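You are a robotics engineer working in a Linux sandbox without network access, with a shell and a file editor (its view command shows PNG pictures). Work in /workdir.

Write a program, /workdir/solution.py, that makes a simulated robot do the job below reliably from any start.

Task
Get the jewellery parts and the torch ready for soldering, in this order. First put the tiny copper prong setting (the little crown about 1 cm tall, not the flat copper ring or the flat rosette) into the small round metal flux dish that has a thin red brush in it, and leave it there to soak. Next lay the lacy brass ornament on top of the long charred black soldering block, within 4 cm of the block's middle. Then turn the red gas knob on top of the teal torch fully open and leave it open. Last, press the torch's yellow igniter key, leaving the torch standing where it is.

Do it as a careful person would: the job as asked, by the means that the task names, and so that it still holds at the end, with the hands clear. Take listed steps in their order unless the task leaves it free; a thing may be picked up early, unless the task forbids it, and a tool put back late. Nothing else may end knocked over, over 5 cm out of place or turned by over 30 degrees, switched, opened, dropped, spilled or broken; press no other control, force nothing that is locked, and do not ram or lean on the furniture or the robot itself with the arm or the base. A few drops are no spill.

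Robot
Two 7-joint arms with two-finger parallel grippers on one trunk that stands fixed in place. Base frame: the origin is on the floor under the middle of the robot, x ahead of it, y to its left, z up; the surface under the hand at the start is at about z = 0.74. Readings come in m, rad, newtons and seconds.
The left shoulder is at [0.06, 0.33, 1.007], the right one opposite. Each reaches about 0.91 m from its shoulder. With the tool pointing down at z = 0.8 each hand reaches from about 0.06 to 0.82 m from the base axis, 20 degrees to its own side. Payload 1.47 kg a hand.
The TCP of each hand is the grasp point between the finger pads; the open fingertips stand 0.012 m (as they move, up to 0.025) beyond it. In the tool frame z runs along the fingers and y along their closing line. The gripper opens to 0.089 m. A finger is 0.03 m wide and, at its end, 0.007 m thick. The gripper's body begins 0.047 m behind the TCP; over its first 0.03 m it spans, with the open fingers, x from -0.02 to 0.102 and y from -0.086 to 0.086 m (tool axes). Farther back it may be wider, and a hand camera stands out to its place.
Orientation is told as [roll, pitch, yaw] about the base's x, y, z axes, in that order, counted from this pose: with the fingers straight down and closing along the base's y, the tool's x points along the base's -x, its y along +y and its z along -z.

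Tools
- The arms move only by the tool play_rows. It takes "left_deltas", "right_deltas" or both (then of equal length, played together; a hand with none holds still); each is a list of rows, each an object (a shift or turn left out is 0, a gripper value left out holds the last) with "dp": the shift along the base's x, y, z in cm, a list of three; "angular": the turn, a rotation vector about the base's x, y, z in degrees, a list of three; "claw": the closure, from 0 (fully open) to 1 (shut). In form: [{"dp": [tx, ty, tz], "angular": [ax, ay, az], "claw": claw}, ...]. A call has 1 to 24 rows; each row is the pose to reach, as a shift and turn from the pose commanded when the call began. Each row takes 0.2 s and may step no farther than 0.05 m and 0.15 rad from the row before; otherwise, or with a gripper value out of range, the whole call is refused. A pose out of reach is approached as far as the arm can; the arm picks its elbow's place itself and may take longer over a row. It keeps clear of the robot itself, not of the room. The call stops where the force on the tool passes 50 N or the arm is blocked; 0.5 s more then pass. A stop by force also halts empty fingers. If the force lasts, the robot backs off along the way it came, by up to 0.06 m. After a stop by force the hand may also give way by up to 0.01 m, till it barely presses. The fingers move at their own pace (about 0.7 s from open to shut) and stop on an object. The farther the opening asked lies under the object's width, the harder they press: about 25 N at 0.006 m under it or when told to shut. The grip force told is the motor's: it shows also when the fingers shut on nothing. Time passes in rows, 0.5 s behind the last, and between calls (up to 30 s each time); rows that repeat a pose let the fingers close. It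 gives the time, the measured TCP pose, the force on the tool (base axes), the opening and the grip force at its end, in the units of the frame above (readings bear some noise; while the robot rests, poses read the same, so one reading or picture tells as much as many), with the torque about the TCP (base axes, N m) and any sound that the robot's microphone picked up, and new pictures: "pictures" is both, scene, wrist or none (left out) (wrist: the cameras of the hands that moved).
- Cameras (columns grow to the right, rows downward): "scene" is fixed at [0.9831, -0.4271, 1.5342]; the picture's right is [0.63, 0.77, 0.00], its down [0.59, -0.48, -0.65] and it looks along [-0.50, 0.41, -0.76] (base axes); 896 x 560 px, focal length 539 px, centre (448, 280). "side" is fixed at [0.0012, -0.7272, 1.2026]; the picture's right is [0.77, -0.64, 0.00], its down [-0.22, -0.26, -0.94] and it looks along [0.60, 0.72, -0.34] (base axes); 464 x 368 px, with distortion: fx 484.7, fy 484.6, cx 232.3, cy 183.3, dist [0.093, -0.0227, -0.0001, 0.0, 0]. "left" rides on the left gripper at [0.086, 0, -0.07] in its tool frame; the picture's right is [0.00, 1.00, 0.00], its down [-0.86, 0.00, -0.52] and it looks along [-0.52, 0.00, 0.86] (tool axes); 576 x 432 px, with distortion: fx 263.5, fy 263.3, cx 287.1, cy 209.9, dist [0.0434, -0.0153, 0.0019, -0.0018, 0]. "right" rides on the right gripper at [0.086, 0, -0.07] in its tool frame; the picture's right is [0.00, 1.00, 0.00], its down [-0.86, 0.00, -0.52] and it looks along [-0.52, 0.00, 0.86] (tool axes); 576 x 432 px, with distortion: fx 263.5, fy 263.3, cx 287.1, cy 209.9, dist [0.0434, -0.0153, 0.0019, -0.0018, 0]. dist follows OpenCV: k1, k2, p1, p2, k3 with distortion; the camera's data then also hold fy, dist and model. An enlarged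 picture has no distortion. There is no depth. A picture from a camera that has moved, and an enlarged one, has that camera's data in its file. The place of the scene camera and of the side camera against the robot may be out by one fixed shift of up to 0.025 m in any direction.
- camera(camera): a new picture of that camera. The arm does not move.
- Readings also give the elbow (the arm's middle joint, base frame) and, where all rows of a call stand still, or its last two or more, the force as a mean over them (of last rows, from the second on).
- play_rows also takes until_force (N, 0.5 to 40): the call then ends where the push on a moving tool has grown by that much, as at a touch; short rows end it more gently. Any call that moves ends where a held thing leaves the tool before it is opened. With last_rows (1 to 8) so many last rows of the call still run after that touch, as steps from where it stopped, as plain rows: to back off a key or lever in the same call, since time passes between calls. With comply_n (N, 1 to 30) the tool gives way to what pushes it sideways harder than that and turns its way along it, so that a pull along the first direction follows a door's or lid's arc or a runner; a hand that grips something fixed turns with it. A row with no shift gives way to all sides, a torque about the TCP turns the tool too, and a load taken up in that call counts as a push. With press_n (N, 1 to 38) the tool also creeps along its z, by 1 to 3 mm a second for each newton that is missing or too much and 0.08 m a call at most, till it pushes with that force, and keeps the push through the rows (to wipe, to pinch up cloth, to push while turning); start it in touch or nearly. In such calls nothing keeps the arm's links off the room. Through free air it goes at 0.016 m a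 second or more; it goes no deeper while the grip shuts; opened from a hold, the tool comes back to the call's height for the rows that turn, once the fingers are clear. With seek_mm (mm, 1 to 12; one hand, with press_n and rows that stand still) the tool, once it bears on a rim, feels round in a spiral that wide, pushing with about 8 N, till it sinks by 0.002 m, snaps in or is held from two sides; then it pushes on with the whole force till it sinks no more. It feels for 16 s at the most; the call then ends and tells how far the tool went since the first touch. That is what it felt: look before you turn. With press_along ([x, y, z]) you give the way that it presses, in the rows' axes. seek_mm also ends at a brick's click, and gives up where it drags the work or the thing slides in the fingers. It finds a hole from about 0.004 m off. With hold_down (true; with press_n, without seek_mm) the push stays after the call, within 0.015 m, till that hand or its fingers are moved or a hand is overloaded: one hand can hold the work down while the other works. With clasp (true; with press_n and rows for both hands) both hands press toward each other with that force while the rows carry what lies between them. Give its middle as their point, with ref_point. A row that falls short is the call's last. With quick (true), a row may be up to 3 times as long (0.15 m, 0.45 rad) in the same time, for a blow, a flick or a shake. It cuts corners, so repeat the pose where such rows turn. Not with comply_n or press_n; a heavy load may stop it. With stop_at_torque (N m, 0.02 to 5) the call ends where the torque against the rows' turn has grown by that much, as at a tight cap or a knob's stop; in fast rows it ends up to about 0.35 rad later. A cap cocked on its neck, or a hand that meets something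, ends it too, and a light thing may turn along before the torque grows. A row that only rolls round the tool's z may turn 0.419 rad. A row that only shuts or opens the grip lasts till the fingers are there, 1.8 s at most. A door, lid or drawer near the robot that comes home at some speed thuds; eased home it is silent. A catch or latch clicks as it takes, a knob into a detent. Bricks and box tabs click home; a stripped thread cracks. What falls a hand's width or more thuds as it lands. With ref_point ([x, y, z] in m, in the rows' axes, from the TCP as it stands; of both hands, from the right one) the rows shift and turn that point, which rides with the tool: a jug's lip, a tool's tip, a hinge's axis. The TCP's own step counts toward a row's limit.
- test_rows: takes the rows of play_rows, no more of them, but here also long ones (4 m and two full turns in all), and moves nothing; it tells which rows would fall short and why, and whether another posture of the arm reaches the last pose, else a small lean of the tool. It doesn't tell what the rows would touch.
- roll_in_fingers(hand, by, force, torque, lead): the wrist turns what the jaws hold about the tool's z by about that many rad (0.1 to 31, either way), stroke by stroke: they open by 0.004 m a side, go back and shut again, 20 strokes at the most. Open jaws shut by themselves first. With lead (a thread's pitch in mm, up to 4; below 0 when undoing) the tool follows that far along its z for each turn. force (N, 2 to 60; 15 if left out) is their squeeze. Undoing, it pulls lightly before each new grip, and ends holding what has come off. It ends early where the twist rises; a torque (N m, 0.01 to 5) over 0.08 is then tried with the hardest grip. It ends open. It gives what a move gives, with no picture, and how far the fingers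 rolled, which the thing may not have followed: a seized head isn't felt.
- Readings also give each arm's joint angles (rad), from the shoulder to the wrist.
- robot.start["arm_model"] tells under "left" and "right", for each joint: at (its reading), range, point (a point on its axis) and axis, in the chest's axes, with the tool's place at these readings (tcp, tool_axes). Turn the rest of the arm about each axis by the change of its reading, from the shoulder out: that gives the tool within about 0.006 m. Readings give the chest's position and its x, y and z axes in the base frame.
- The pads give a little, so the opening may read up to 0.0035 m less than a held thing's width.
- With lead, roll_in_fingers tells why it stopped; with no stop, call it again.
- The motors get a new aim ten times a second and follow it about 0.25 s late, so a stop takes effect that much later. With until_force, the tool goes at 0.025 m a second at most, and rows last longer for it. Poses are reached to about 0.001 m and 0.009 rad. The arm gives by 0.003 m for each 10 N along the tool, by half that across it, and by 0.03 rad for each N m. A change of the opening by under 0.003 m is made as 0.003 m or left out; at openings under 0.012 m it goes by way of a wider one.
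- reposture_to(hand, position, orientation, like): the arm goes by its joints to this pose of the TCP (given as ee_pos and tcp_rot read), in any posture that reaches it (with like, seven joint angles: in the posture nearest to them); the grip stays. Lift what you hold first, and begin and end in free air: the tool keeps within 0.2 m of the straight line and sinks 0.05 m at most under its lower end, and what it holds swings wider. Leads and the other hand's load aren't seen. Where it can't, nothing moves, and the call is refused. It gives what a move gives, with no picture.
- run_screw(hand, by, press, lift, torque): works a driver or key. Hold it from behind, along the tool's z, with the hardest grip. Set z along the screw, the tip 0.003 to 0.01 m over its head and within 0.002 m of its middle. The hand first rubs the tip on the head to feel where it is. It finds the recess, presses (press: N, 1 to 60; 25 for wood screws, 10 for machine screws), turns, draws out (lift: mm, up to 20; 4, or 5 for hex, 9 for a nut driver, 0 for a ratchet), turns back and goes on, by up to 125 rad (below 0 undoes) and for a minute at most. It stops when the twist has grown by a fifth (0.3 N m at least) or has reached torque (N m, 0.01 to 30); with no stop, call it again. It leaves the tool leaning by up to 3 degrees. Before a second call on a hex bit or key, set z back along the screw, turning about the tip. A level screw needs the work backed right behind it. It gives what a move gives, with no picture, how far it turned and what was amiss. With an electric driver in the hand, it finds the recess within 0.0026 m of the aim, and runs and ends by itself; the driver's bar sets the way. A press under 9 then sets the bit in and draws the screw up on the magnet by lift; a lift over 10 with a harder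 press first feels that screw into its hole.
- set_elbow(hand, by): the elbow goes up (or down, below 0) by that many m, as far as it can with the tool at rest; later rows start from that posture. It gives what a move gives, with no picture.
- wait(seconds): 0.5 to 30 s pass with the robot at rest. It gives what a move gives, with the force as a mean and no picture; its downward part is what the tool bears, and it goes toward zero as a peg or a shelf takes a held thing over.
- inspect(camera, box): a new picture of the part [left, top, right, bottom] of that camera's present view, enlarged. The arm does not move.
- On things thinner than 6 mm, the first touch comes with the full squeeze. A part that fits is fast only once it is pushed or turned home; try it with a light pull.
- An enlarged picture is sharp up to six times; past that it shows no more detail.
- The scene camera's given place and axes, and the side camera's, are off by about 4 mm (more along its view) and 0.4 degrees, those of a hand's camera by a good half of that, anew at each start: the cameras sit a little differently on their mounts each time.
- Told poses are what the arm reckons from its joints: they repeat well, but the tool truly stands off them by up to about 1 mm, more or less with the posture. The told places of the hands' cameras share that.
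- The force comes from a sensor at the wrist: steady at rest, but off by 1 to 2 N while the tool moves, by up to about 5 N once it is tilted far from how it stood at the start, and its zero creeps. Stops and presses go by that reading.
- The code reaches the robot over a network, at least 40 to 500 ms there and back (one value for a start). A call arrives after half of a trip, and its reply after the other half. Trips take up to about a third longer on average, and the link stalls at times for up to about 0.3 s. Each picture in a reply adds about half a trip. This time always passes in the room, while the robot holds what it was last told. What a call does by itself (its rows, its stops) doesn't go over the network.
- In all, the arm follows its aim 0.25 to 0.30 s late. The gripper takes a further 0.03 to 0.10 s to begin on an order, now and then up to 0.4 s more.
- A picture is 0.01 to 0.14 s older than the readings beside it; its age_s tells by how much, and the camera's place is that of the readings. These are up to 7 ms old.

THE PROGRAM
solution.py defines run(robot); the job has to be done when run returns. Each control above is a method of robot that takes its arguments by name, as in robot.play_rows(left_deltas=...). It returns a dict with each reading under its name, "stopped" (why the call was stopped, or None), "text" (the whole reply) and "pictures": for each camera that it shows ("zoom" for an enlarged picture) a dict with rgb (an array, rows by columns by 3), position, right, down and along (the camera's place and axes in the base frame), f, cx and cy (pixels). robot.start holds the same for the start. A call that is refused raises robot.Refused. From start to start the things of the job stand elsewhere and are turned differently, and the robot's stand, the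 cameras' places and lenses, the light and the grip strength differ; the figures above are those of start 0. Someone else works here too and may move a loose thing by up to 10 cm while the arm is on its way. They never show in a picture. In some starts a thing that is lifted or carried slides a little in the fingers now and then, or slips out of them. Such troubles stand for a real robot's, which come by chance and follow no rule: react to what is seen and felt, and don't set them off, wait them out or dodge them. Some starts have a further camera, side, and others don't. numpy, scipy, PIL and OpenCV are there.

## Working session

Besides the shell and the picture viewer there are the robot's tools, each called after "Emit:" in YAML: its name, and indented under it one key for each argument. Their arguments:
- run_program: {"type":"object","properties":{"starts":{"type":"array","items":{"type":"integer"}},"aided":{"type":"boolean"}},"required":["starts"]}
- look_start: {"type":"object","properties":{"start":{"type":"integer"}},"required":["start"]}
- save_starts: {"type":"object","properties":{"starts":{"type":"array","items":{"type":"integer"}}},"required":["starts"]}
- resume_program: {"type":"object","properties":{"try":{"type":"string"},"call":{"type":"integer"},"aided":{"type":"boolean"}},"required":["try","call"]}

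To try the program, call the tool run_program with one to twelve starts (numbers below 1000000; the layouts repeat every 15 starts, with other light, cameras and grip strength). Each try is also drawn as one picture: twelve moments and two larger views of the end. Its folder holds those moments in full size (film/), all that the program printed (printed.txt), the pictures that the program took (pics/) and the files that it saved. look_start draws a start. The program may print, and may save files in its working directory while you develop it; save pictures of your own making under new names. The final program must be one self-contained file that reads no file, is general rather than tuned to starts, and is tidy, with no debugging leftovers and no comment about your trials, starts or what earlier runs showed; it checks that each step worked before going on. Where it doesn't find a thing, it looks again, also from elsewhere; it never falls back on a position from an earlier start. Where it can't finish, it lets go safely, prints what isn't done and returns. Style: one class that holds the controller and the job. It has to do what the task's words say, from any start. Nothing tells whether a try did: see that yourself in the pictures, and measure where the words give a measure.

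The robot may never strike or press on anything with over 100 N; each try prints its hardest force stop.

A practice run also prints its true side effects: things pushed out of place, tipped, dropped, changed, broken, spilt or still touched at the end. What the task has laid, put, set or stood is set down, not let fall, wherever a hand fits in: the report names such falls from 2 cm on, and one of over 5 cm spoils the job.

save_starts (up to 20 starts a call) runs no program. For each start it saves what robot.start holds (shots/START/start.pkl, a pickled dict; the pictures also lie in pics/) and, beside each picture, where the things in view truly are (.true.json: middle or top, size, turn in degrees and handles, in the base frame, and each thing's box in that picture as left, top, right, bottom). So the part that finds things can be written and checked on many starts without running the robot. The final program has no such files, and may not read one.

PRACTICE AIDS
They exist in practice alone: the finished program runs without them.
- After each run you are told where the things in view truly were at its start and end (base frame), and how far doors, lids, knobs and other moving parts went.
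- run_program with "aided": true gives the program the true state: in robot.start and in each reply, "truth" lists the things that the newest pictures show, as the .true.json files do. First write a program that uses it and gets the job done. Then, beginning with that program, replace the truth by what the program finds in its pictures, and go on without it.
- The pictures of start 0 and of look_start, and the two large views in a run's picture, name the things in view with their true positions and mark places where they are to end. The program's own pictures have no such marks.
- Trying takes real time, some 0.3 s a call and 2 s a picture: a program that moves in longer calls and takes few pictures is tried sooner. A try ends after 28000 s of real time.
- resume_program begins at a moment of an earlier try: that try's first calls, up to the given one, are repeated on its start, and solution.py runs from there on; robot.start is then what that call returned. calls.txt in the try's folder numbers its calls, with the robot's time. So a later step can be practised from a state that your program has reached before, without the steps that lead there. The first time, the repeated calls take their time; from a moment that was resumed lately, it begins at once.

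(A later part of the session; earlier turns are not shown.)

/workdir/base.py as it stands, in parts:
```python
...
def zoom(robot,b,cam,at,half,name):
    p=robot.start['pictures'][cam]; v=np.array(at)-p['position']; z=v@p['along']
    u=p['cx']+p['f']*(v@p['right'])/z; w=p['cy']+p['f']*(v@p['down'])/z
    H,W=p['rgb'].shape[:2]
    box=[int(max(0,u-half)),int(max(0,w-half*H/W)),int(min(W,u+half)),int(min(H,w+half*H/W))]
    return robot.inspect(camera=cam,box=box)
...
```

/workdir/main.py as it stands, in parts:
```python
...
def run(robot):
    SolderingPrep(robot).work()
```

```bash
cd /workdir && wc -l solution.py && md5sum solution.py && cat solution.py | head -700
```

```text
1141 solution.py
1c64ae09ac365a7d4be1b06de9105d88  solution.py
"""Gets the jewellery parts and the torch ready for soldering.

The hand cameras map the bench by stereo from shifted poses. Each thing is then found by its shape and
colour, measured again from close by, handled by touch, and looked at once more to check the step.
"""
import itertools

import cv2
import numpy as np
from scipy import ndimage
from scipy.optimize import differential_evolution, least_squares
from scipy.spatial.transform import Rotation

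# A pose is [x, y, z, yaw, pitch] in m and degrees. A view is a dict: rgb, at, axes (rows: right, down, along), K.
SIDE = {'left': 1, 'right': -1}
SHOULDER = np.array([0.06, 0.33, 1.007])
REACH = 0.82  # level distance from the shoulder at which a leaning hand still gets to the bench
REST = [0.33, -0.79, -0.37, 2.12, -0.26, 1.76, -2.6]  # a parked arm's joint angles, with room to go anywhere from there
FULL_OPEN = 0.0889
FREE_RAY = 12.0  # degrees from the tool's z to the middle of what a hand camera sees past the fingers
UP = np.array([0.0, 0.0, 1.0])
KNOB_HEIGHT = 0.163  # of the gas knob's disc over the foot of the torch
KNOB_TOP = 0.168  # of the ridge on it
KNOB_DEPTH = 0.0075  # how far under that the fingertips grip; much lower, they would catch the torch's head
KNOB_WIDTH = 0.022
KNOB_OPENING = 0.034
KNOB_TRAVEL = 120.0  # degrees, anticlockwise from above
KNOB_SPARE = 6.0  # degrees turned beyond that, since the torch gives a little
KNOB_DOUBT = 4.5  # degrees by which a picture may misjudge the knob's angle
DISH_FLOOR = 0.015
ORNAMENT_MIDDLE = 0.009 * UP
RELIEF_CELL = 0.004
TILES = ((0.36, 12), (0.64, 20))  # how far ahead a survey tile lies, and how far its view leans

# For a close look at each thing: the height aimed at, the camera's distance and half the width taken in.
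CLOSE_LOOK = {'setting': (0.0, 0.27, 0.11), 'dish': (0.015, 0.27, 0.11), 'ornament': (0.01, 0.25, 0.1),
              'block': (0.0, 0.36, 0.23), 'torch': (KNOB_HEIGHT, 0.2, 0.08)}
# For each thing carried: its width and height, the fingertips' height over its underside, the radius of the part
# gripped, the step in degrees between the ways to grip it, and how far off the planned height it may touch down.
GRIPS = {'setting': {'width': 0.011, 'height': 0.01, 'tips': 0.0025, 'radius': 0.011, 'step': 90, 'slack': 0.009},
         'ornament': {'width': 0.049, 'height': 0.018, 'tips': 0.01, 'radius': 0.028, 'step': 7.5, 'slack': 0.016}}
FINGER_ROOMS = (0.011, 0.007)  # how much wider than a thing the fingers come down: as a rule, and in a tight place
SQUEEZE = 0.003  # the opening asked for to hold a thing
# For each pitch of the hand, where the middle of the fingertips may stand from the thing's middle, in mm along the yaw.
OFFSETS = {0: range(-12, 13, 3), -15: (3, 6, 9), -30: (6, 9, 12), 20: (-6, -9), 35: (-9, -12), 50: (-9,)}


class SolderingPrep:
    def __init__(self, robot):
        self.robot = robot
        self.now = robot.start
        self.aim = {hand: np.array([*self.now[hand + '_ee_pos'], *np.degrees(self.now[hand + '_tcp_rot'])[:0:-1]])
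                    for hand in SIDE}
        self.tool = {hand: self.measured(hand)[1] for hand in SIDE}
        self.mount = {hand: self.camera_mount(hand) for hand in SIDE}
        self.fix = {hand: np.zeros(6) for hand in SIDE}
        self.white = {hand: np.ones(3) for hand in SIDE}
        self.top = 0.74
        self.points = np.empty((0, 3))
        self.relief = np.full((600, 600), self.top)
        self.places = {}
        self.held = None
        self.handled = False
        self.doubted = None
        self.torch = None
        self.knob_top = None

    # ---------------------------------------------------------------- moving

    @staticmethod
    def upright(yaw, pitch=0.0):
        """The tool's x, y and z as columns."""
        return Rotation.from_euler('yz', [pitch, yaw], degrees=True).as_matrix() * [-1, 1, -1]

    def axes(self, hand, pose):
        """The tool's axes at a pose, leant away from the shoulder as far as the arm needs to reach it."""
        tool = self.upright(*pose[3:])
        out = pose[:3] - SHOULDER * [1, SIDE[hand], 1]
        leans = np.radians(np.arange(-60, 60, 0.1))
        wrist = np.hypot(np.hypot(*out[:2]) - 0.247 * np.sin(leans) - 0.076 * np.cos(leans),
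                         out[2] + 0.247 * np.cos(leans) - 0.076 * np.sin(leans))
        out = np.array([*out[:2], 0]) / np.hypot(*out[:2])
        extra = leans[np.maximum(wrist, 0.638).argmin()] - np.arcsin(tool[:, 2] @ out)
        return Rotation.from_rotvec(max(0.0, extra) * np.cross(out, UP)).as_matrix() @ tool

    @staticmethod
    def heading(degrees):
        return np.array([np.cos(np.radians(degrees)), np.sin(np.radians(degrees)), 0.0])

    @staticmethod
    def tip(opening):
        """How far the fingertips stand beyond the TCP."""
        return np.sqrt(0.055 ** 2 - (opening / 2 - 0.009) ** 2) - 0.030

    @staticmethod
    def stretch(hand, at):
        return np.hypot(at[0] - SHOULDER[0], SIDE[hand] * at[1] - SHOULDER[1])

    @staticmethod
    def least_twist(hand, at):
        """The yaw, counted to the hand's own side, at which its last joint is nearly at its end."""
        return np.degrees(np.arctan2(SIDE[hand] * at[1] - SHOULDER[1], at[0] - SHOULDER[0])) + 10

    def easy_yaw(self, hand, at):
        return SIDE[hand] * max(0.0, self.least_twist(hand, at))

    def measured(self, hand):
        turn = Rotation.from_euler('xyz', self.now[hand + '_tcp_rot']).as_matrix()
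        return np.array(self.now[hand + '_ee_pos']), turn * [-1, 1, -1]

    def width(self, hand):
        return self.now[hand + '_grip_width']

    def play(self, hand, poses, opening=None, **options):
        """Plays one row for each pose and tells whether the last one was reached."""
        poses = np.array([self.aim[hand], *poses])
        tools = np.array([self.tool[hand]] + [self.axes(hand, pose) for pose in poses[1:]])
        turns = Rotation.from_matrix(tools @ tools[0].T).as_rotvec(degrees=True)
        claw = {} if opening is None else {'claw': float(np.clip(1 - opening / FULL_OPEN, 0, 1))}
        rows = [{'dp': (100 * (pose - poses[0])[:3]).tolist(), 'angular': turn.tolist(), **claw}
                for pose, turn in zip(poses[1:], turns[1:])]
        self.now = self.robot.play_rows(**{hand + '_deltas': rows}, **options)
        at, tool = self.measured(hand)
        apart, askew = np.linalg.norm(poses[:, :3] - at, axis=1), Rotation.from_matrix(tools @ tool.T).magnitude()
        reached = not self.now['stopped'] and apart[-1] < 0.006 and askew[-1] < 0.05
        row = -1 if reached else np.argmin(apart + 0.1 * askew)
        self.aim[hand] = np.array([*((poses[row, :3] + at) / 2 if reached else at), *poses[row, 3:]])
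        self.tool[hand] = tools[row] if askew[row] < 0.02 else tool
        return reached

    def move(self, hand, *poses, opening=None, step=0.03, **options):
        """Goes straight from pose to pose and tells whether the last one was reached."""
        rows, last = [], self.aim[hand]
        for pose in np.array(poses, float):
            span = max(np.linalg.norm(pose[:3] - last[:3]) / step, np.linalg.norm(pose[3:] - last[3:]) / 6)
            if span > 0.05:
                rows += list(np.linspace(last, pose, int(np.ceil(span)) + 1)[1:])
                last = pose
        rows = rows or [np.array(poses[-1], float)]
        for first in range(0, len(rows), 24):
            if not self.play(hand, rows[first:first + 24], opening, **options):
                return False
        return True

    def shifted(self, hand, shift):
        return self.aim[hand] + [*shift, 0, 0]

    def grip(self, hand, opening):
        self.play(hand, [self.aim[hand]] * 3, opening)
        return self.width(hand)

    def hand_boxes(self, narrowest, widest):
        """The hand between two openings as boxes in the tool's frame that are open to the back.

        Each is: x from, x to, |y| from, |y| to, z of its front, and the room wanted round it.
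        """
        inner, outer, tip = narrowest / 2, widest / 2, self.tip(narrowest)
        return [(-0.015, 0.015, inner, outer + 0.0075, tip, 0.004),
                (-0.009, 0.009, inner, outer + 0.014, tip - 0.006, 0.004),
                (-0.015, 0.015, inner, outer + 0.034, tip - 0.042, 0.008),
                (-0.01, 0.01, -1, outer + 0.05, tip - 0.06, 0.008),
                (-0.038, 0.038, -1, 0.052, -0.047, 0.01),
                (-0.055, 0.105, -1, 0.02, -0.062, 0.015),
                (-0.045, 0.045, -1, 0.045, -0.14, 0.015),
                (-0.07, 0.07, -1, 0.07, -0.19, 0.03)]

    def clear_heights(self, hand, poses, opening=None):
        """For each pose, the lowest height at which the hand and its load clear all that the map holds."""
        boxes, margin = self.hand_boxes(0.018, max(self.width(hand), opening or 0)), 0.03
        body = np.hstack([np.mgrid[back - room:front + room:9j, -far - room:far + room:9j, end - 0.06:end:4j]
                          .reshape(3, -1) for back, front, _, far, end, room in boxes])
        if self.held and self.held['hand'] == hand:
            body, margin = np.hstack([body, self.held['body'].T]), 0.018
        heights = []
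        for pose in poses:
            x, y, z = self.axes(hand, pose) @ body
            heights.append((self.relief[self.cells(x + pose[0], y + pose[1])] - z).max() + margin)
        return np.array(heights)

    def route(self, hand, start, via, goal, opening):
        """Poses by way of a point that rise only as early and come down as soon as the map allows."""
        way = [start]
        for end in (via, goal):
            span = max(np.linalg.norm(end[:2] - way[-1][:2]) / 0.02, np.linalg.norm(end[3:] - way[-1][3:]) / 5.5)
            way += list(np.linspace(way[-1], end, int(span) + 2)[1:])
        way = np.array(way)
        way[:, 2] = min(start[2], goal[2])
        needed = ndimage.maximum_filter1d(np.maximum(self.clear_heights(hand, way, opening), way[:, 2]), 3)
        way[:, 2] = np.minimum(np.maximum.accumulate(needed), np.maximum.accumulate(needed[::-1])[::-1])
        return way

    def travel(self, hand, goal, opening=None):
        """Goes to a pose by a short way that keeps clear of things and, with a load, stays low."""
        start, goal, options = self.aim[hand], np.array(goal, float), []
        middle = (start + goal) / 2
        bends = (0, -0.04, 0.04, -0.08, 0.08, -0.16, 0.16) if self.held else (0,)
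        for bend in itertools.product(bends, repeat=2):
            if middle[0] + bend[0] > min(start[0], goal[0]) - 0.012:
                way = self.route(hand, start, middle + [*bend, 0, 0, 0], goal, opening)
                length = np.linalg.norm(np.diff(way[:, :2], axis=0), axis=1).sum()
                options.append((way[:, 2].mean() + 0.1 * length, way))
        way = min(options, key=lambda option: option[0])[1]
        if not self.held:
            way = np.maximum([start, goal], [-np.inf, -np.inf, way[:, 2].max(), -np.inf, -np.inf])
        return self.move(hand, *way, goal, opening=opening)

    def park(self, hand):
        at = [0.3, SIDE[hand] * 0.42, self.top + 0.4]
        self.move(hand, self.shifted(hand, UP * max(0.0, self.top + 0.25 - self.aim[hand][2])))
        if self.travel(hand, [*at, self.easy_yaw(hand, at), 0]):
            if np.abs(np.subtract(self.now[hand + '_joint angles'], REST)).max() > 0.2:
                self.now = self.robot.reposture_to(hand=hand, position=at, like=REST,
                                                   orientation=[0, 0, np.radians(self.aim[hand][3])])

    def take_turn(self, hand):
        """Gets the other hand out of this one's way, and unwinds this arm if its shoulder is near its stop."""
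        other = 'left' if hand == 'right' else 'right'
        if SIDE[other] * self.aim[other][1] < 0.41 or self.aim[other][0] > 0.31:
            self.park(other)
        if abs(self.now[hand + '_joint angles'][0]) > 2 and not self.held:
            self.park(hand)

    # ---------------------------------------------------------------- seeing

    @staticmethod
    def project(view, points):
        seen = (np.asarray(points) - view['at']) @ (view['K'] @ view['axes']).T
        return seen[..., :2] / np.maximum(seen[..., 2:], 1e-6)

    @staticmethod
    def rays(view, pixels):
        pixels = np.concatenate([pixels, np.ones_like(pixels[..., :1])], axis=-1)
        return pixels @ np.linalg.inv(view['K'] @ view['axes']).T

    @staticmethod
    def corrected(view, fix):
        return dict(view, at=view['at'] + fix[:3] @ view['axes'],
                    axes=Rotation.from_rotvec(fix[3:]).as_matrix() @ view['axes'])

    @staticmethod
    def grid(middle, half, cell):
        """A level square of points; x grows with the row and y with the column."""
        steps = np.arange(-round(half / cell), round(half / cell) + 1) * cell
        return np.stack([*np.meshgrid(steps, steps, indexing='ij'), np.zeros((len(steps),) * 2)], axis=-1) + middle

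    def sample(self, view, points, image=None, border=cv2.BORDER_CONSTANT):
        pixels = self.project(view, points).astype(np.float32)
        return cv2.remap(view['rgb'] if image is None else image, pixels, None, cv2.INTER_LINEAR, borderMode=border)

    @staticmethod
    def as_view(picture):
        u, _, v = np.linalg.svd([picture['right'], picture['down'], picture['along']])
        lens = [[picture['f'], 0, picture['cx'] - 0.5], [0, picture['f'], picture['cy'] - 0.5], [0, 0, 1]]
        return {'rgb': picture['rgb'], 'at': np.array(picture['position']), 'axes': u @ v, 'K': np.array(lens)}

    def camera_mount(self, hand):
        """The hand's camera as a view in the tool's frame."""
        view, tool = self.as_view(self.now['pictures'][hand]), self.tool[hand]
        return dict(view, at=(view['at'] - self.aim[hand][:3]) @ tool, axes=view['axes'] @ tool)

    def snap(self, hand, at, half):
        """An enlarged view of what lies within half of the point."""
        mount = self.mount[hand]
        local = (at - self.aim[hand][:3]) @ self.tool[hand]
        size = np.array(mount['rgb'].shape[1::-1])
        reach = np.clip(half * mount['K'][0, 0] / np.linalg.norm(local - mount['at']), 32, size[0] / 2) * size / size[0]
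        middle = np.clip(self.project(mount, local), reach, size - reach)
        box = np.round([*(middle - reach), *(middle + reach)]).astype(int).tolist()
        view = self.as_view(self.robot.inspect(camera=hand, box=box)['pictures']['zoom'])
        view['rgb'] = np.clip(view['rgb'] / self.white[hand], 0, 255).astype(np.uint8)
        return self.corrected(view, self.fix[hand])

    def viewpoints(self, hand, at, distance, yaw, lean, shifts=((0, 0),)):
        """Poses from which the camera faces the point, lean degrees off plumb, far enough to clear the bench."""
        tool = self.upright(yaw, FREE_RAY - lean)
        ray = np.sin(np.radians(lean)) * self.heading(yaw) - np.cos(np.radians(lean)) * UP
        aside = np.array(shifts) @ [self.heading(yaw), self.heading(yaw + 90)]
< truncated lines 280-471 >
...ge(-0.004, span, 0.002))

    def best_places(self, views, near, reach, rise, span, rate, least):
        """Rates the views as flattened onto levels that lie rise over the underside, and returns the peaks."""
        cell = 0.001 if reach > 0.05 else 0.0005
        plane = self.grid([*near[:2], rise], reach + 0.04, cell)
        levels, scores = self.levels(views, near, reach, span), []
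        for level in levels:
            total, count = 0, 0
            for view in views:
                seen = self.sample(view, plane + level * UP, np.ones(view['rgb'].shape[:2], np.float32))
                flat = self.sample(view, plane + level * UP, border=cv2.BORDER_REPLICATE)
                total, count = total + seen * rate(flat, cell), count + seen
            scores.append(total / np.maximum(count, min(2, len(views))))
        best = np.max(scores, axis=0)
        peaks = (best > least) & (best == ndimage.maximum_filter(best, int(0.05 / cell)))
        peaks &= np.abs(plane - near)[..., :2].max(axis=2) <= reach
        finds = [{'score': score, 'at': np.array([*at[:2], levels[level]])}
                 for score, at, level in zip(best[peaks], plane[peaks], np.argmax(scores, axis=0)[peaks])]
        return sorted(finds, key=lambda find: -find['score'])

    def find_dish(self, views, near, reach):
        """A bright rim round an olive lining, with a red brush across it."""
        def rate(flat, cell):
            olive, (light, red, _) = self.olive(flat), self.tones(flat)
            lining = self.band(olive, 0.022, 0.029, cell) - self.band(olive, 0.034, 0.039, cell)
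            brush = np.clip(self.band(red > 0.3, 0.02, 0.04, cell) / 0.005, 0, 1)
            return np.clip(lining / 0.6, 0, 1) * (0.8 + 0.2 * brush) * self.ridge(light, 0.0323, cell)

        finds = self.best_places(views, near, reach, 0.03, 0.012, rate, 0.4)
        return [dict(find, brush=self.trace_brush(views, find['at'])) for find in finds]

    def trace_brush(self, views, dish):
        """Points along the brush, from its tip on the dish's floor to its red end beyond the rim."""
        rim, along = dish + 0.0315 * UP, np.linspace(-0.038, 0.02, 59)[:, None]
        lines = np.array([rim + 0.0323 * self.heading(yaw) + along * (self.heading(yaw + skew) + 0.42 * UP)
                          for yaw in range(0, 360, 2) for skew in range(-36, 37, 3)])
        red = sum(np.clip(self.tones(self.sample(view, lines))[1] - 0.2, 0, 0.6).sum(axis=1) for view in views)
        return lines[red >= 0.85 * red.max()].mean(axis=0)

    def fretwork(self, rgb, cell):
        """How much each pixel looks like part of a thin olive bar."""
        olive = self.olive(rgb)
        light = self.tones(rgb)[0] + olive / 2
        thin = self.blur(light, 0.0006, cell) - self.blur(light, 0.0025, cell)
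        return self.blur(self.blur(olive, 0.0005, cell) * (1 + np.tanh(thin / 0.08)) / 2, 0.0004, cell)

    def hoops(self, radius, apart):
        return np.array([radius * self.heading(yaw) + side * apart * UP
                         for side in (-0.5, 0.5) for yaw in range(0, 360, 10)])

    def fit_cage(self, views, blob, levels):
        """The place and tilt at which the ornament's two hoops lie on olive bars and have none round them."""
        bars = [self.fretwork(view['rgb'], np.linalg.norm(blob['at'] - view['at']) / view['K'][0, 0])
                for view in views]
        model = np.vstack([self.hoops(0.0212, 0.0136), self.hoops(0.0262, 0.017)])
        weights = np.repeat([2, -1], len(model) // 2) / len(model)

        def misfit(trials):
            turns = Rotation.from_rotvec(trials[3:].T @ np.eye(2, 3)).as_matrix()
            points = model @ turns.transpose(0, 2, 1) + trials[:3].T[:, None] + ORNAMENT_MIDDLE
            return -np.mean([self.sample(view, points, image) @ weights for view, image in zip(views, bars)], axis=0)

        bounds = [(v - 0.016, v + 0.016) for v in blob['at'][:2]] + [(levels[0], levels[-1])] + [(-1.7, 1.7)] * 2
        best = differential_evolution(misfit, bounds, strategy='rand1bin', maxiter=200, popsize=60, seed=0,
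                                      mutation=(0.3, 0.7), recombination=0.9, polish=False,
                                      updating='deferred', vectorized=True)
        return {'score': 0.3 * blob['score'] - 0.7 * best.fun, 'at': best.x[:3],
                'turn': Rotation.from_rotvec([*best.x[3:], 0]).as_matrix()}

    def find_ornament(self, views, near, reach):
        """Two olive hoops round fretwork, flat or else tilted; turn has its leaves along x and its axis along z."""
        def lacy(flat, cell):
            bars = self.fretwork(flat, cell)
            return self.band(np.abs(bars - self.blur(bars, 0.002, cell)), -1, 0.018, cell) / 0.15

        def level_hoop(flat, cell):
            light = self.tones(flat)[0] + self.olive(flat) / 3
            return np.minimum(lacy(flat, cell) / 0.7, 1) * self.ridge(light, 0.0222, cell)

        finds = [dict(find, turn=np.eye(3))
                 for find in self.best_places(views, near, reach, 0.016, 0.042, level_hoop, 0.45)]
        if self.handled and not (finds and finds[0]['score'] > 0.8):
            finds += [self.fit_cage(views, blob, self.levels(views, near, 0, 0.06))
                      for blob in self.best_places(views, near, reach, 0.016, 0.042, lacy, 0.8)[:2]]
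        leaves = [radius * self.heading(yaw) for radius in (0.028, 0.031, 0.034) for yaw in range(-32, 33, 4)]
        for find in finds:
            middle = find['at'] + ORNAMENT_MIDDLE
            find['yaw'], _ = self.bearing(views, middle, 0.029, 0.038, self.olive, find['turn'])
            find['turn'] = find['turn'] @ Rotation.from_euler('z', find['yaw'], degrees=True).as_matrix()
            find['avoid'] = middle + leaves @ find['turn'].T
            find['body'] = np.vstack([middle + self.hoops(0.0235, 0.018) @ find['turn'].T, find['avoid'][::3]])
        least = 0.45 if reach > 0.05 else 0.55
        return sorted((find for find in finds if find['score'] > least), key=lambda find: -find['score'])

    def find_torch(self, views, near, reach):
        """A red disc high up with a yellow key beside it; yaw points to the key, open is the knob's angle."""
        def rate(flat, cell):
            red = np.clip((self.tones(flat)[1] - 0.3) / 0.3, 0, 1)
            return self.band(red, -1, 0.011, cell) - self.band(red, 0.0115, 0.019, cell)

        def yellow(rgb):
            return np.clip((self.tones(rgb)[2] - 0.75) / 0.25, 0, 1)

        finds = self.best_places(views, near, reach, KNOB_HEIGHT, 0.012, rate, 0.45)
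        for find in finds:
            knob = find['at'] + KNOB_HEIGHT * UP
            find['yaw'], find['key'] = self.bearing(views, knob - 0.032 * UP, 0.022, 0.034, yellow)
            face, grain = self.grid(knob + 0.003 * UP, 0.007, 0.00025), 0
            for view in views:
                along_x, along_y = np.gradient(self.blur(self.tones(self.sample(view, face))[0], 1, 1))
                grain += ((along_x + 1j * along_y)[np.linalg.norm(face - knob, axis=2) < 0.0076] ** 2).sum()
            find['open'] = (np.degrees(np.angle(grain)) / 2 + 90 - find['yaw'] + 30) % 180 - 30
        return [find for find in finds if find['key'] > 0.15 or len(views) == 1]

    def height_map(self, middle, half, cell):
        """The mean height of the map's points in each cell of grid(middle, half, cell); NaN where there are none."""
        edges = (np.arange(-round(half / cell), round(half / cell) + 2) - 0.5) * cell
        x, y, z = (self.points - [*middle[:2], 0]).T
        count, total = (np.histogram2d(x, y, edges, weights=weights)[0] for weights in (None, z))
        return np.where(count > 0, total / np.maximum(count, 1), np.nan)

    def find_block(self, views, near, reach):
        """A long, dark, flat bar that stands clear of what is round it."""
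        cell, length, width = 0.004, 0.35, 0.058
        plane = self.grid(near, reach + 0.22, cell)
        plane[..., 2] = self.height_map(near, reach + 0.22, cell)
        known = np.isfinite(plane[..., 2])
        raised = np.abs(plane[..., 2] - self.top - 0.033) < 0.009
        vote = np.where(known, 2.0 * raised - 1, 0).astype(np.float32)
        offsets, best = self.grid([0, 0, 0], 0.21, cell), (0.5,)
        for yaw in range(0, 180, 3):
            along, across = np.abs(offsets @ self.heading(yaw)), np.abs(offsets @ self.heading(yaw + 90))
            inside = (along < length / 2) & (across < width / 2)
            around = (along < length / 2 + 0.025) & (across < width / 2 + 0.025) & ~inside
            pattern = 0.6 * inside / inside.sum() - 0.4 * around / around.sum()
            scores = cv2.filter2D(vote, -1, pattern.astype(np.float32))
            if scores.max() > best[0]:
                best = (scores.max(), yaw, plane.reshape(-1, 3)[scores.argmax(), :2])
        if len(best) == 1:
            return []
        score, yaw, middle = best
        ways = np.array([self.heading(yaw)[:2], self.heading(yaw + 90)[:2]])
        apart = np.abs((plane[..., :2] - middle) @ ways.T)
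        face = plane[raised & (apart < [length / 2 + 0.02, width / 2 + 0.015]).all(axis=2)]
        ways = np.linalg.svd(face[:, :2] - face[:, :2].mean(axis=0), full_matrices=False)[2]
        ways[1] *= np.sign(ways[1] @ (middle - views[0]['at'][:2]))
        ends, near_edge = np.percentile(face[:, :2] @ ways[0], [2, 98]), np.percentile(face[:, :2] @ ways[1], 2)
        at = np.array([*[ends.mean(), near_edge + width / 2] @ ways, np.median(face[:, 2])])
        dark = np.percentile(self.sample(views[0], face[None]), 30) < np.median(views[0]['rgb'])
        if not dark or np.abs(at - near)[:2].max() > reach:
            return []
        return [{'score': score, 'at': at, 'yaw': np.degrees(np.arctan2(ways[0, 1], ways[0, 0]))}]

    def draw_setting(self, turn, ray, cell, size):
        """How the setting, a square basket with four prongs, looks along a ray when flattened onto its mid-level."""
        def corner(number, height):
            return [0.005 * (1, -1, -1, 1)[number % 4], 0.005 * (1, 1, -1, -1)[number % 4], height - 0.0045]

        def copper(light):
            return 1.18 * light, 0.91 * light, 0.775 * light

        parts = []
        for k in range(4):
            facing = turn.apply(self.heading(90 + 90 * k))
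            wall = np.add((52, 22, 22), (facing @ ray < 0) * np.sqrt(max(0, facing[2])) * np.array([120, 105, 90]))
            parts += [([corner(k, 0.0005), corner(k + 1, 0.0005), corner(k + 1, 0.0062), corner(k, 0.0062)], wall, 0),
                      ([corner(k, 0.0005), corner(k + 1, 0.0005)], copper(100), 0.00046),
                      ([corner(k, 0.0062), corner(k + 1, 0.0062)], copper(205), 0.00046),
                      ([corner(k, 0), corner(k, 0.0085)], copper(100), 0.0005),
                      ([corner(k, 0.009)] * 2, copper(215), 0.0007)]
        parts = sorted(((turn.apply(points), colour, radius) for points, colour, radius in parts),
                       key=lambda part: 3 * part[2] - part[0].mean(axis=0) @ ray)
        flat = Rotation.from_euler('z', turn.as_euler('xyz')[2])
        shadow = flat.apply([corner(k, 0) for k in range(4)]) * [1.2, 1.2, 1]
        canvas = np.full((3 * size, 3 * size, 3), (100, 95, 95), np.uint8)
        for points, colour, radius in [(shadow, (60, 57, 57), 0)] + parts:
            points = points[:, :2] - points[:, 2:] * ray[:2] / ray[2]
            pixels = np.round(16 * (points[:, ::-1] * 3 / cell + (3 * size - 1) / 2)).astype(np.int32)
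            if radius:
                cv2.line(canvas, *map(tuple, pixels), colour, max(1, round(6 * radius / cell)), cv2.LINE_8, 4)
            else:
                cv2.fillConvexPoly(canvas, pixels, colour, cv2.LINE_8, 4)
        return cv2.resize(canvas, (size, size), interpolation=cv2.INTER_AREA)

    def match_setting(self, views, near, reach, levels, postures, cell):
        """The place and posture (tilt, yaw) near the point at which drawings of the setting fit the views best."""
        def detail(rgb):
            light, red, yellow = self.tones(rgb)
            both = np.dstack([light, 2 * red + yellow])
            return both - self.blur(both, 0.003, cell)

        margin = round(0.0088 / cell)
        plane = self.grid([*near[:2], 0.0048], margin * cell + reach, cell)
        flats = [[detail(self.sample(view, plane + level * UP, border=cv2.BORDER_REPLICATE)) for view in views]
                 for level in levels]
        best = {'score': -1}
        for tilt, yaw in postures:
            turn, drawings = Rotation.from_euler('xz', [tilt, yaw], degrees=True), []
            for view in views:
                distance = np.linalg.norm(near - view['at'])
                drawing = self.draw_setting(turn, (near - view['at']) / distance, cell, 2 * margin + 1)
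                drawings.append(detail(self.blur(drawing, max(cell / 2, 0.7 * distance / view['K'][0, 0]), cell)))
            for level, layer in zip(levels, flats):
                scores = np.mean([cv2.matchTemplate(flat, drawing, cv2.TM_CCOEFF_NORMED)
                                  for flat, drawing in zip(layer, drawings)], axis=0)
                row, column = np.unravel_index(scores.argmax(), scores.shape)
                if scores[row, column] > best['score']:
                    at = np.array([*plane[row + margin, column + margin, :2], level])
                    best = {'score': scores[row, column], 'at': at, 'tilt': tilt, 'yaw': yaw}
        return best

    def find_setting(self, views, near, reach):
        """The copper basket: standing or, once it has been handled, lying or leaning any way."""
        standing = [(0, yaw) for yaw in range(0, 90, 10)]
        lying = [(90, yaw) for yaw in range(0, 360, 15)] + [(180, yaw) for yaw in range(0, 90, 15)]
        leaning = [(tilt, yaw) for tilt in (30, 60, 120, 150) for yaw in range(0, 360, 20)]
        if reach > 0.05:
            patches = self.grid([*near[:2], self.top], reach - 0.03, 0.06).reshape(-1, 3)
            size = views[0]['rgb'].shape[1::-1]
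            patches = patches[(np.abs(self.project(views[0], patches) / size - 0.5) < 0.56).all(axis=1)]
            finds = [self.match_setting(views[:1], patch, 0.03, [self.top], standing + lying * self.handled, 0.0005)
                     for patch in patches]
            levels = self.levels(views, near, 0, 0.04)
            finds = [self.refine_setting(views, find, 0.02, levels, 0.0005)
                     for find in sorted(finds, key=lambda find: -find['score'])[:4]]
        else:
            finds, levels = [], self.levels(views, near, reach, 0.04)
            for postures in (standing, lying + leaning)[:1 + self.handled]:
                if not finds or finds[0]['score'] < 0.65:
                    rough = self.match_setting(views, near, reach, levels[::2], postures, 0.0005)
                    close = [level for level in levels if abs(level - rough['at'][2]) < 0.005]
```

```bash
cd /workdir && for s in 96 100 105; do echo == $s; ls runs/034_start$s; cat runs/034_start$s/printed.txt; ls runs/034_start$s/pics/*zoom.png | wc -l; done
cat > t16.py <<'E'
import glob,cv2,numpy as np
def sheet(run,lo,hi,n=10,w=190):
    L=[l for l in open(f'runs/{run}/calls.txt') if l[0].isdigit()]
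    T={int(l.split()[0]):l.split()[1] for l in L}
    ins=[int(l.split()[0]) for l in L if 'inspect' in l]
    fs=sorted(glob.glob(f'runs/{run}/pics/*zoom.png')); ims=[]
    for f,k in list(zip(fs,ins))[lo:hi]:
        im=cv2.resize(cv2.imread(f),(w,w*3//4),interpolation=cv2.INTER_AREA); cv2.putText(im,'%s c%d %ss'%(run[9:],k,T[k]),(2,12),0,0.42,(0,255,255),1); ims.append(im)
    while len(ims)%n: ims.append(np.zeros_like(ims[0]))
    return np.vstack([np.hstack(ims[i:i+n]) for i in range(0,len(ims),n)])
for s in (96,100,105):
    cv2.imwrite(f'v/s{s}.png',sheet(f'034_start{s}',24,104))
E
python3 t16.py
```

```text
== 96
calls.txt
film
film.png
pics
printed.txt
solution.py
97
== 100
calls.txt
film
film.png
pics
printed.txt
solution.py
87
== 105
calls.txt
film
film.png
pics
printed.txt
solution.py
94
```

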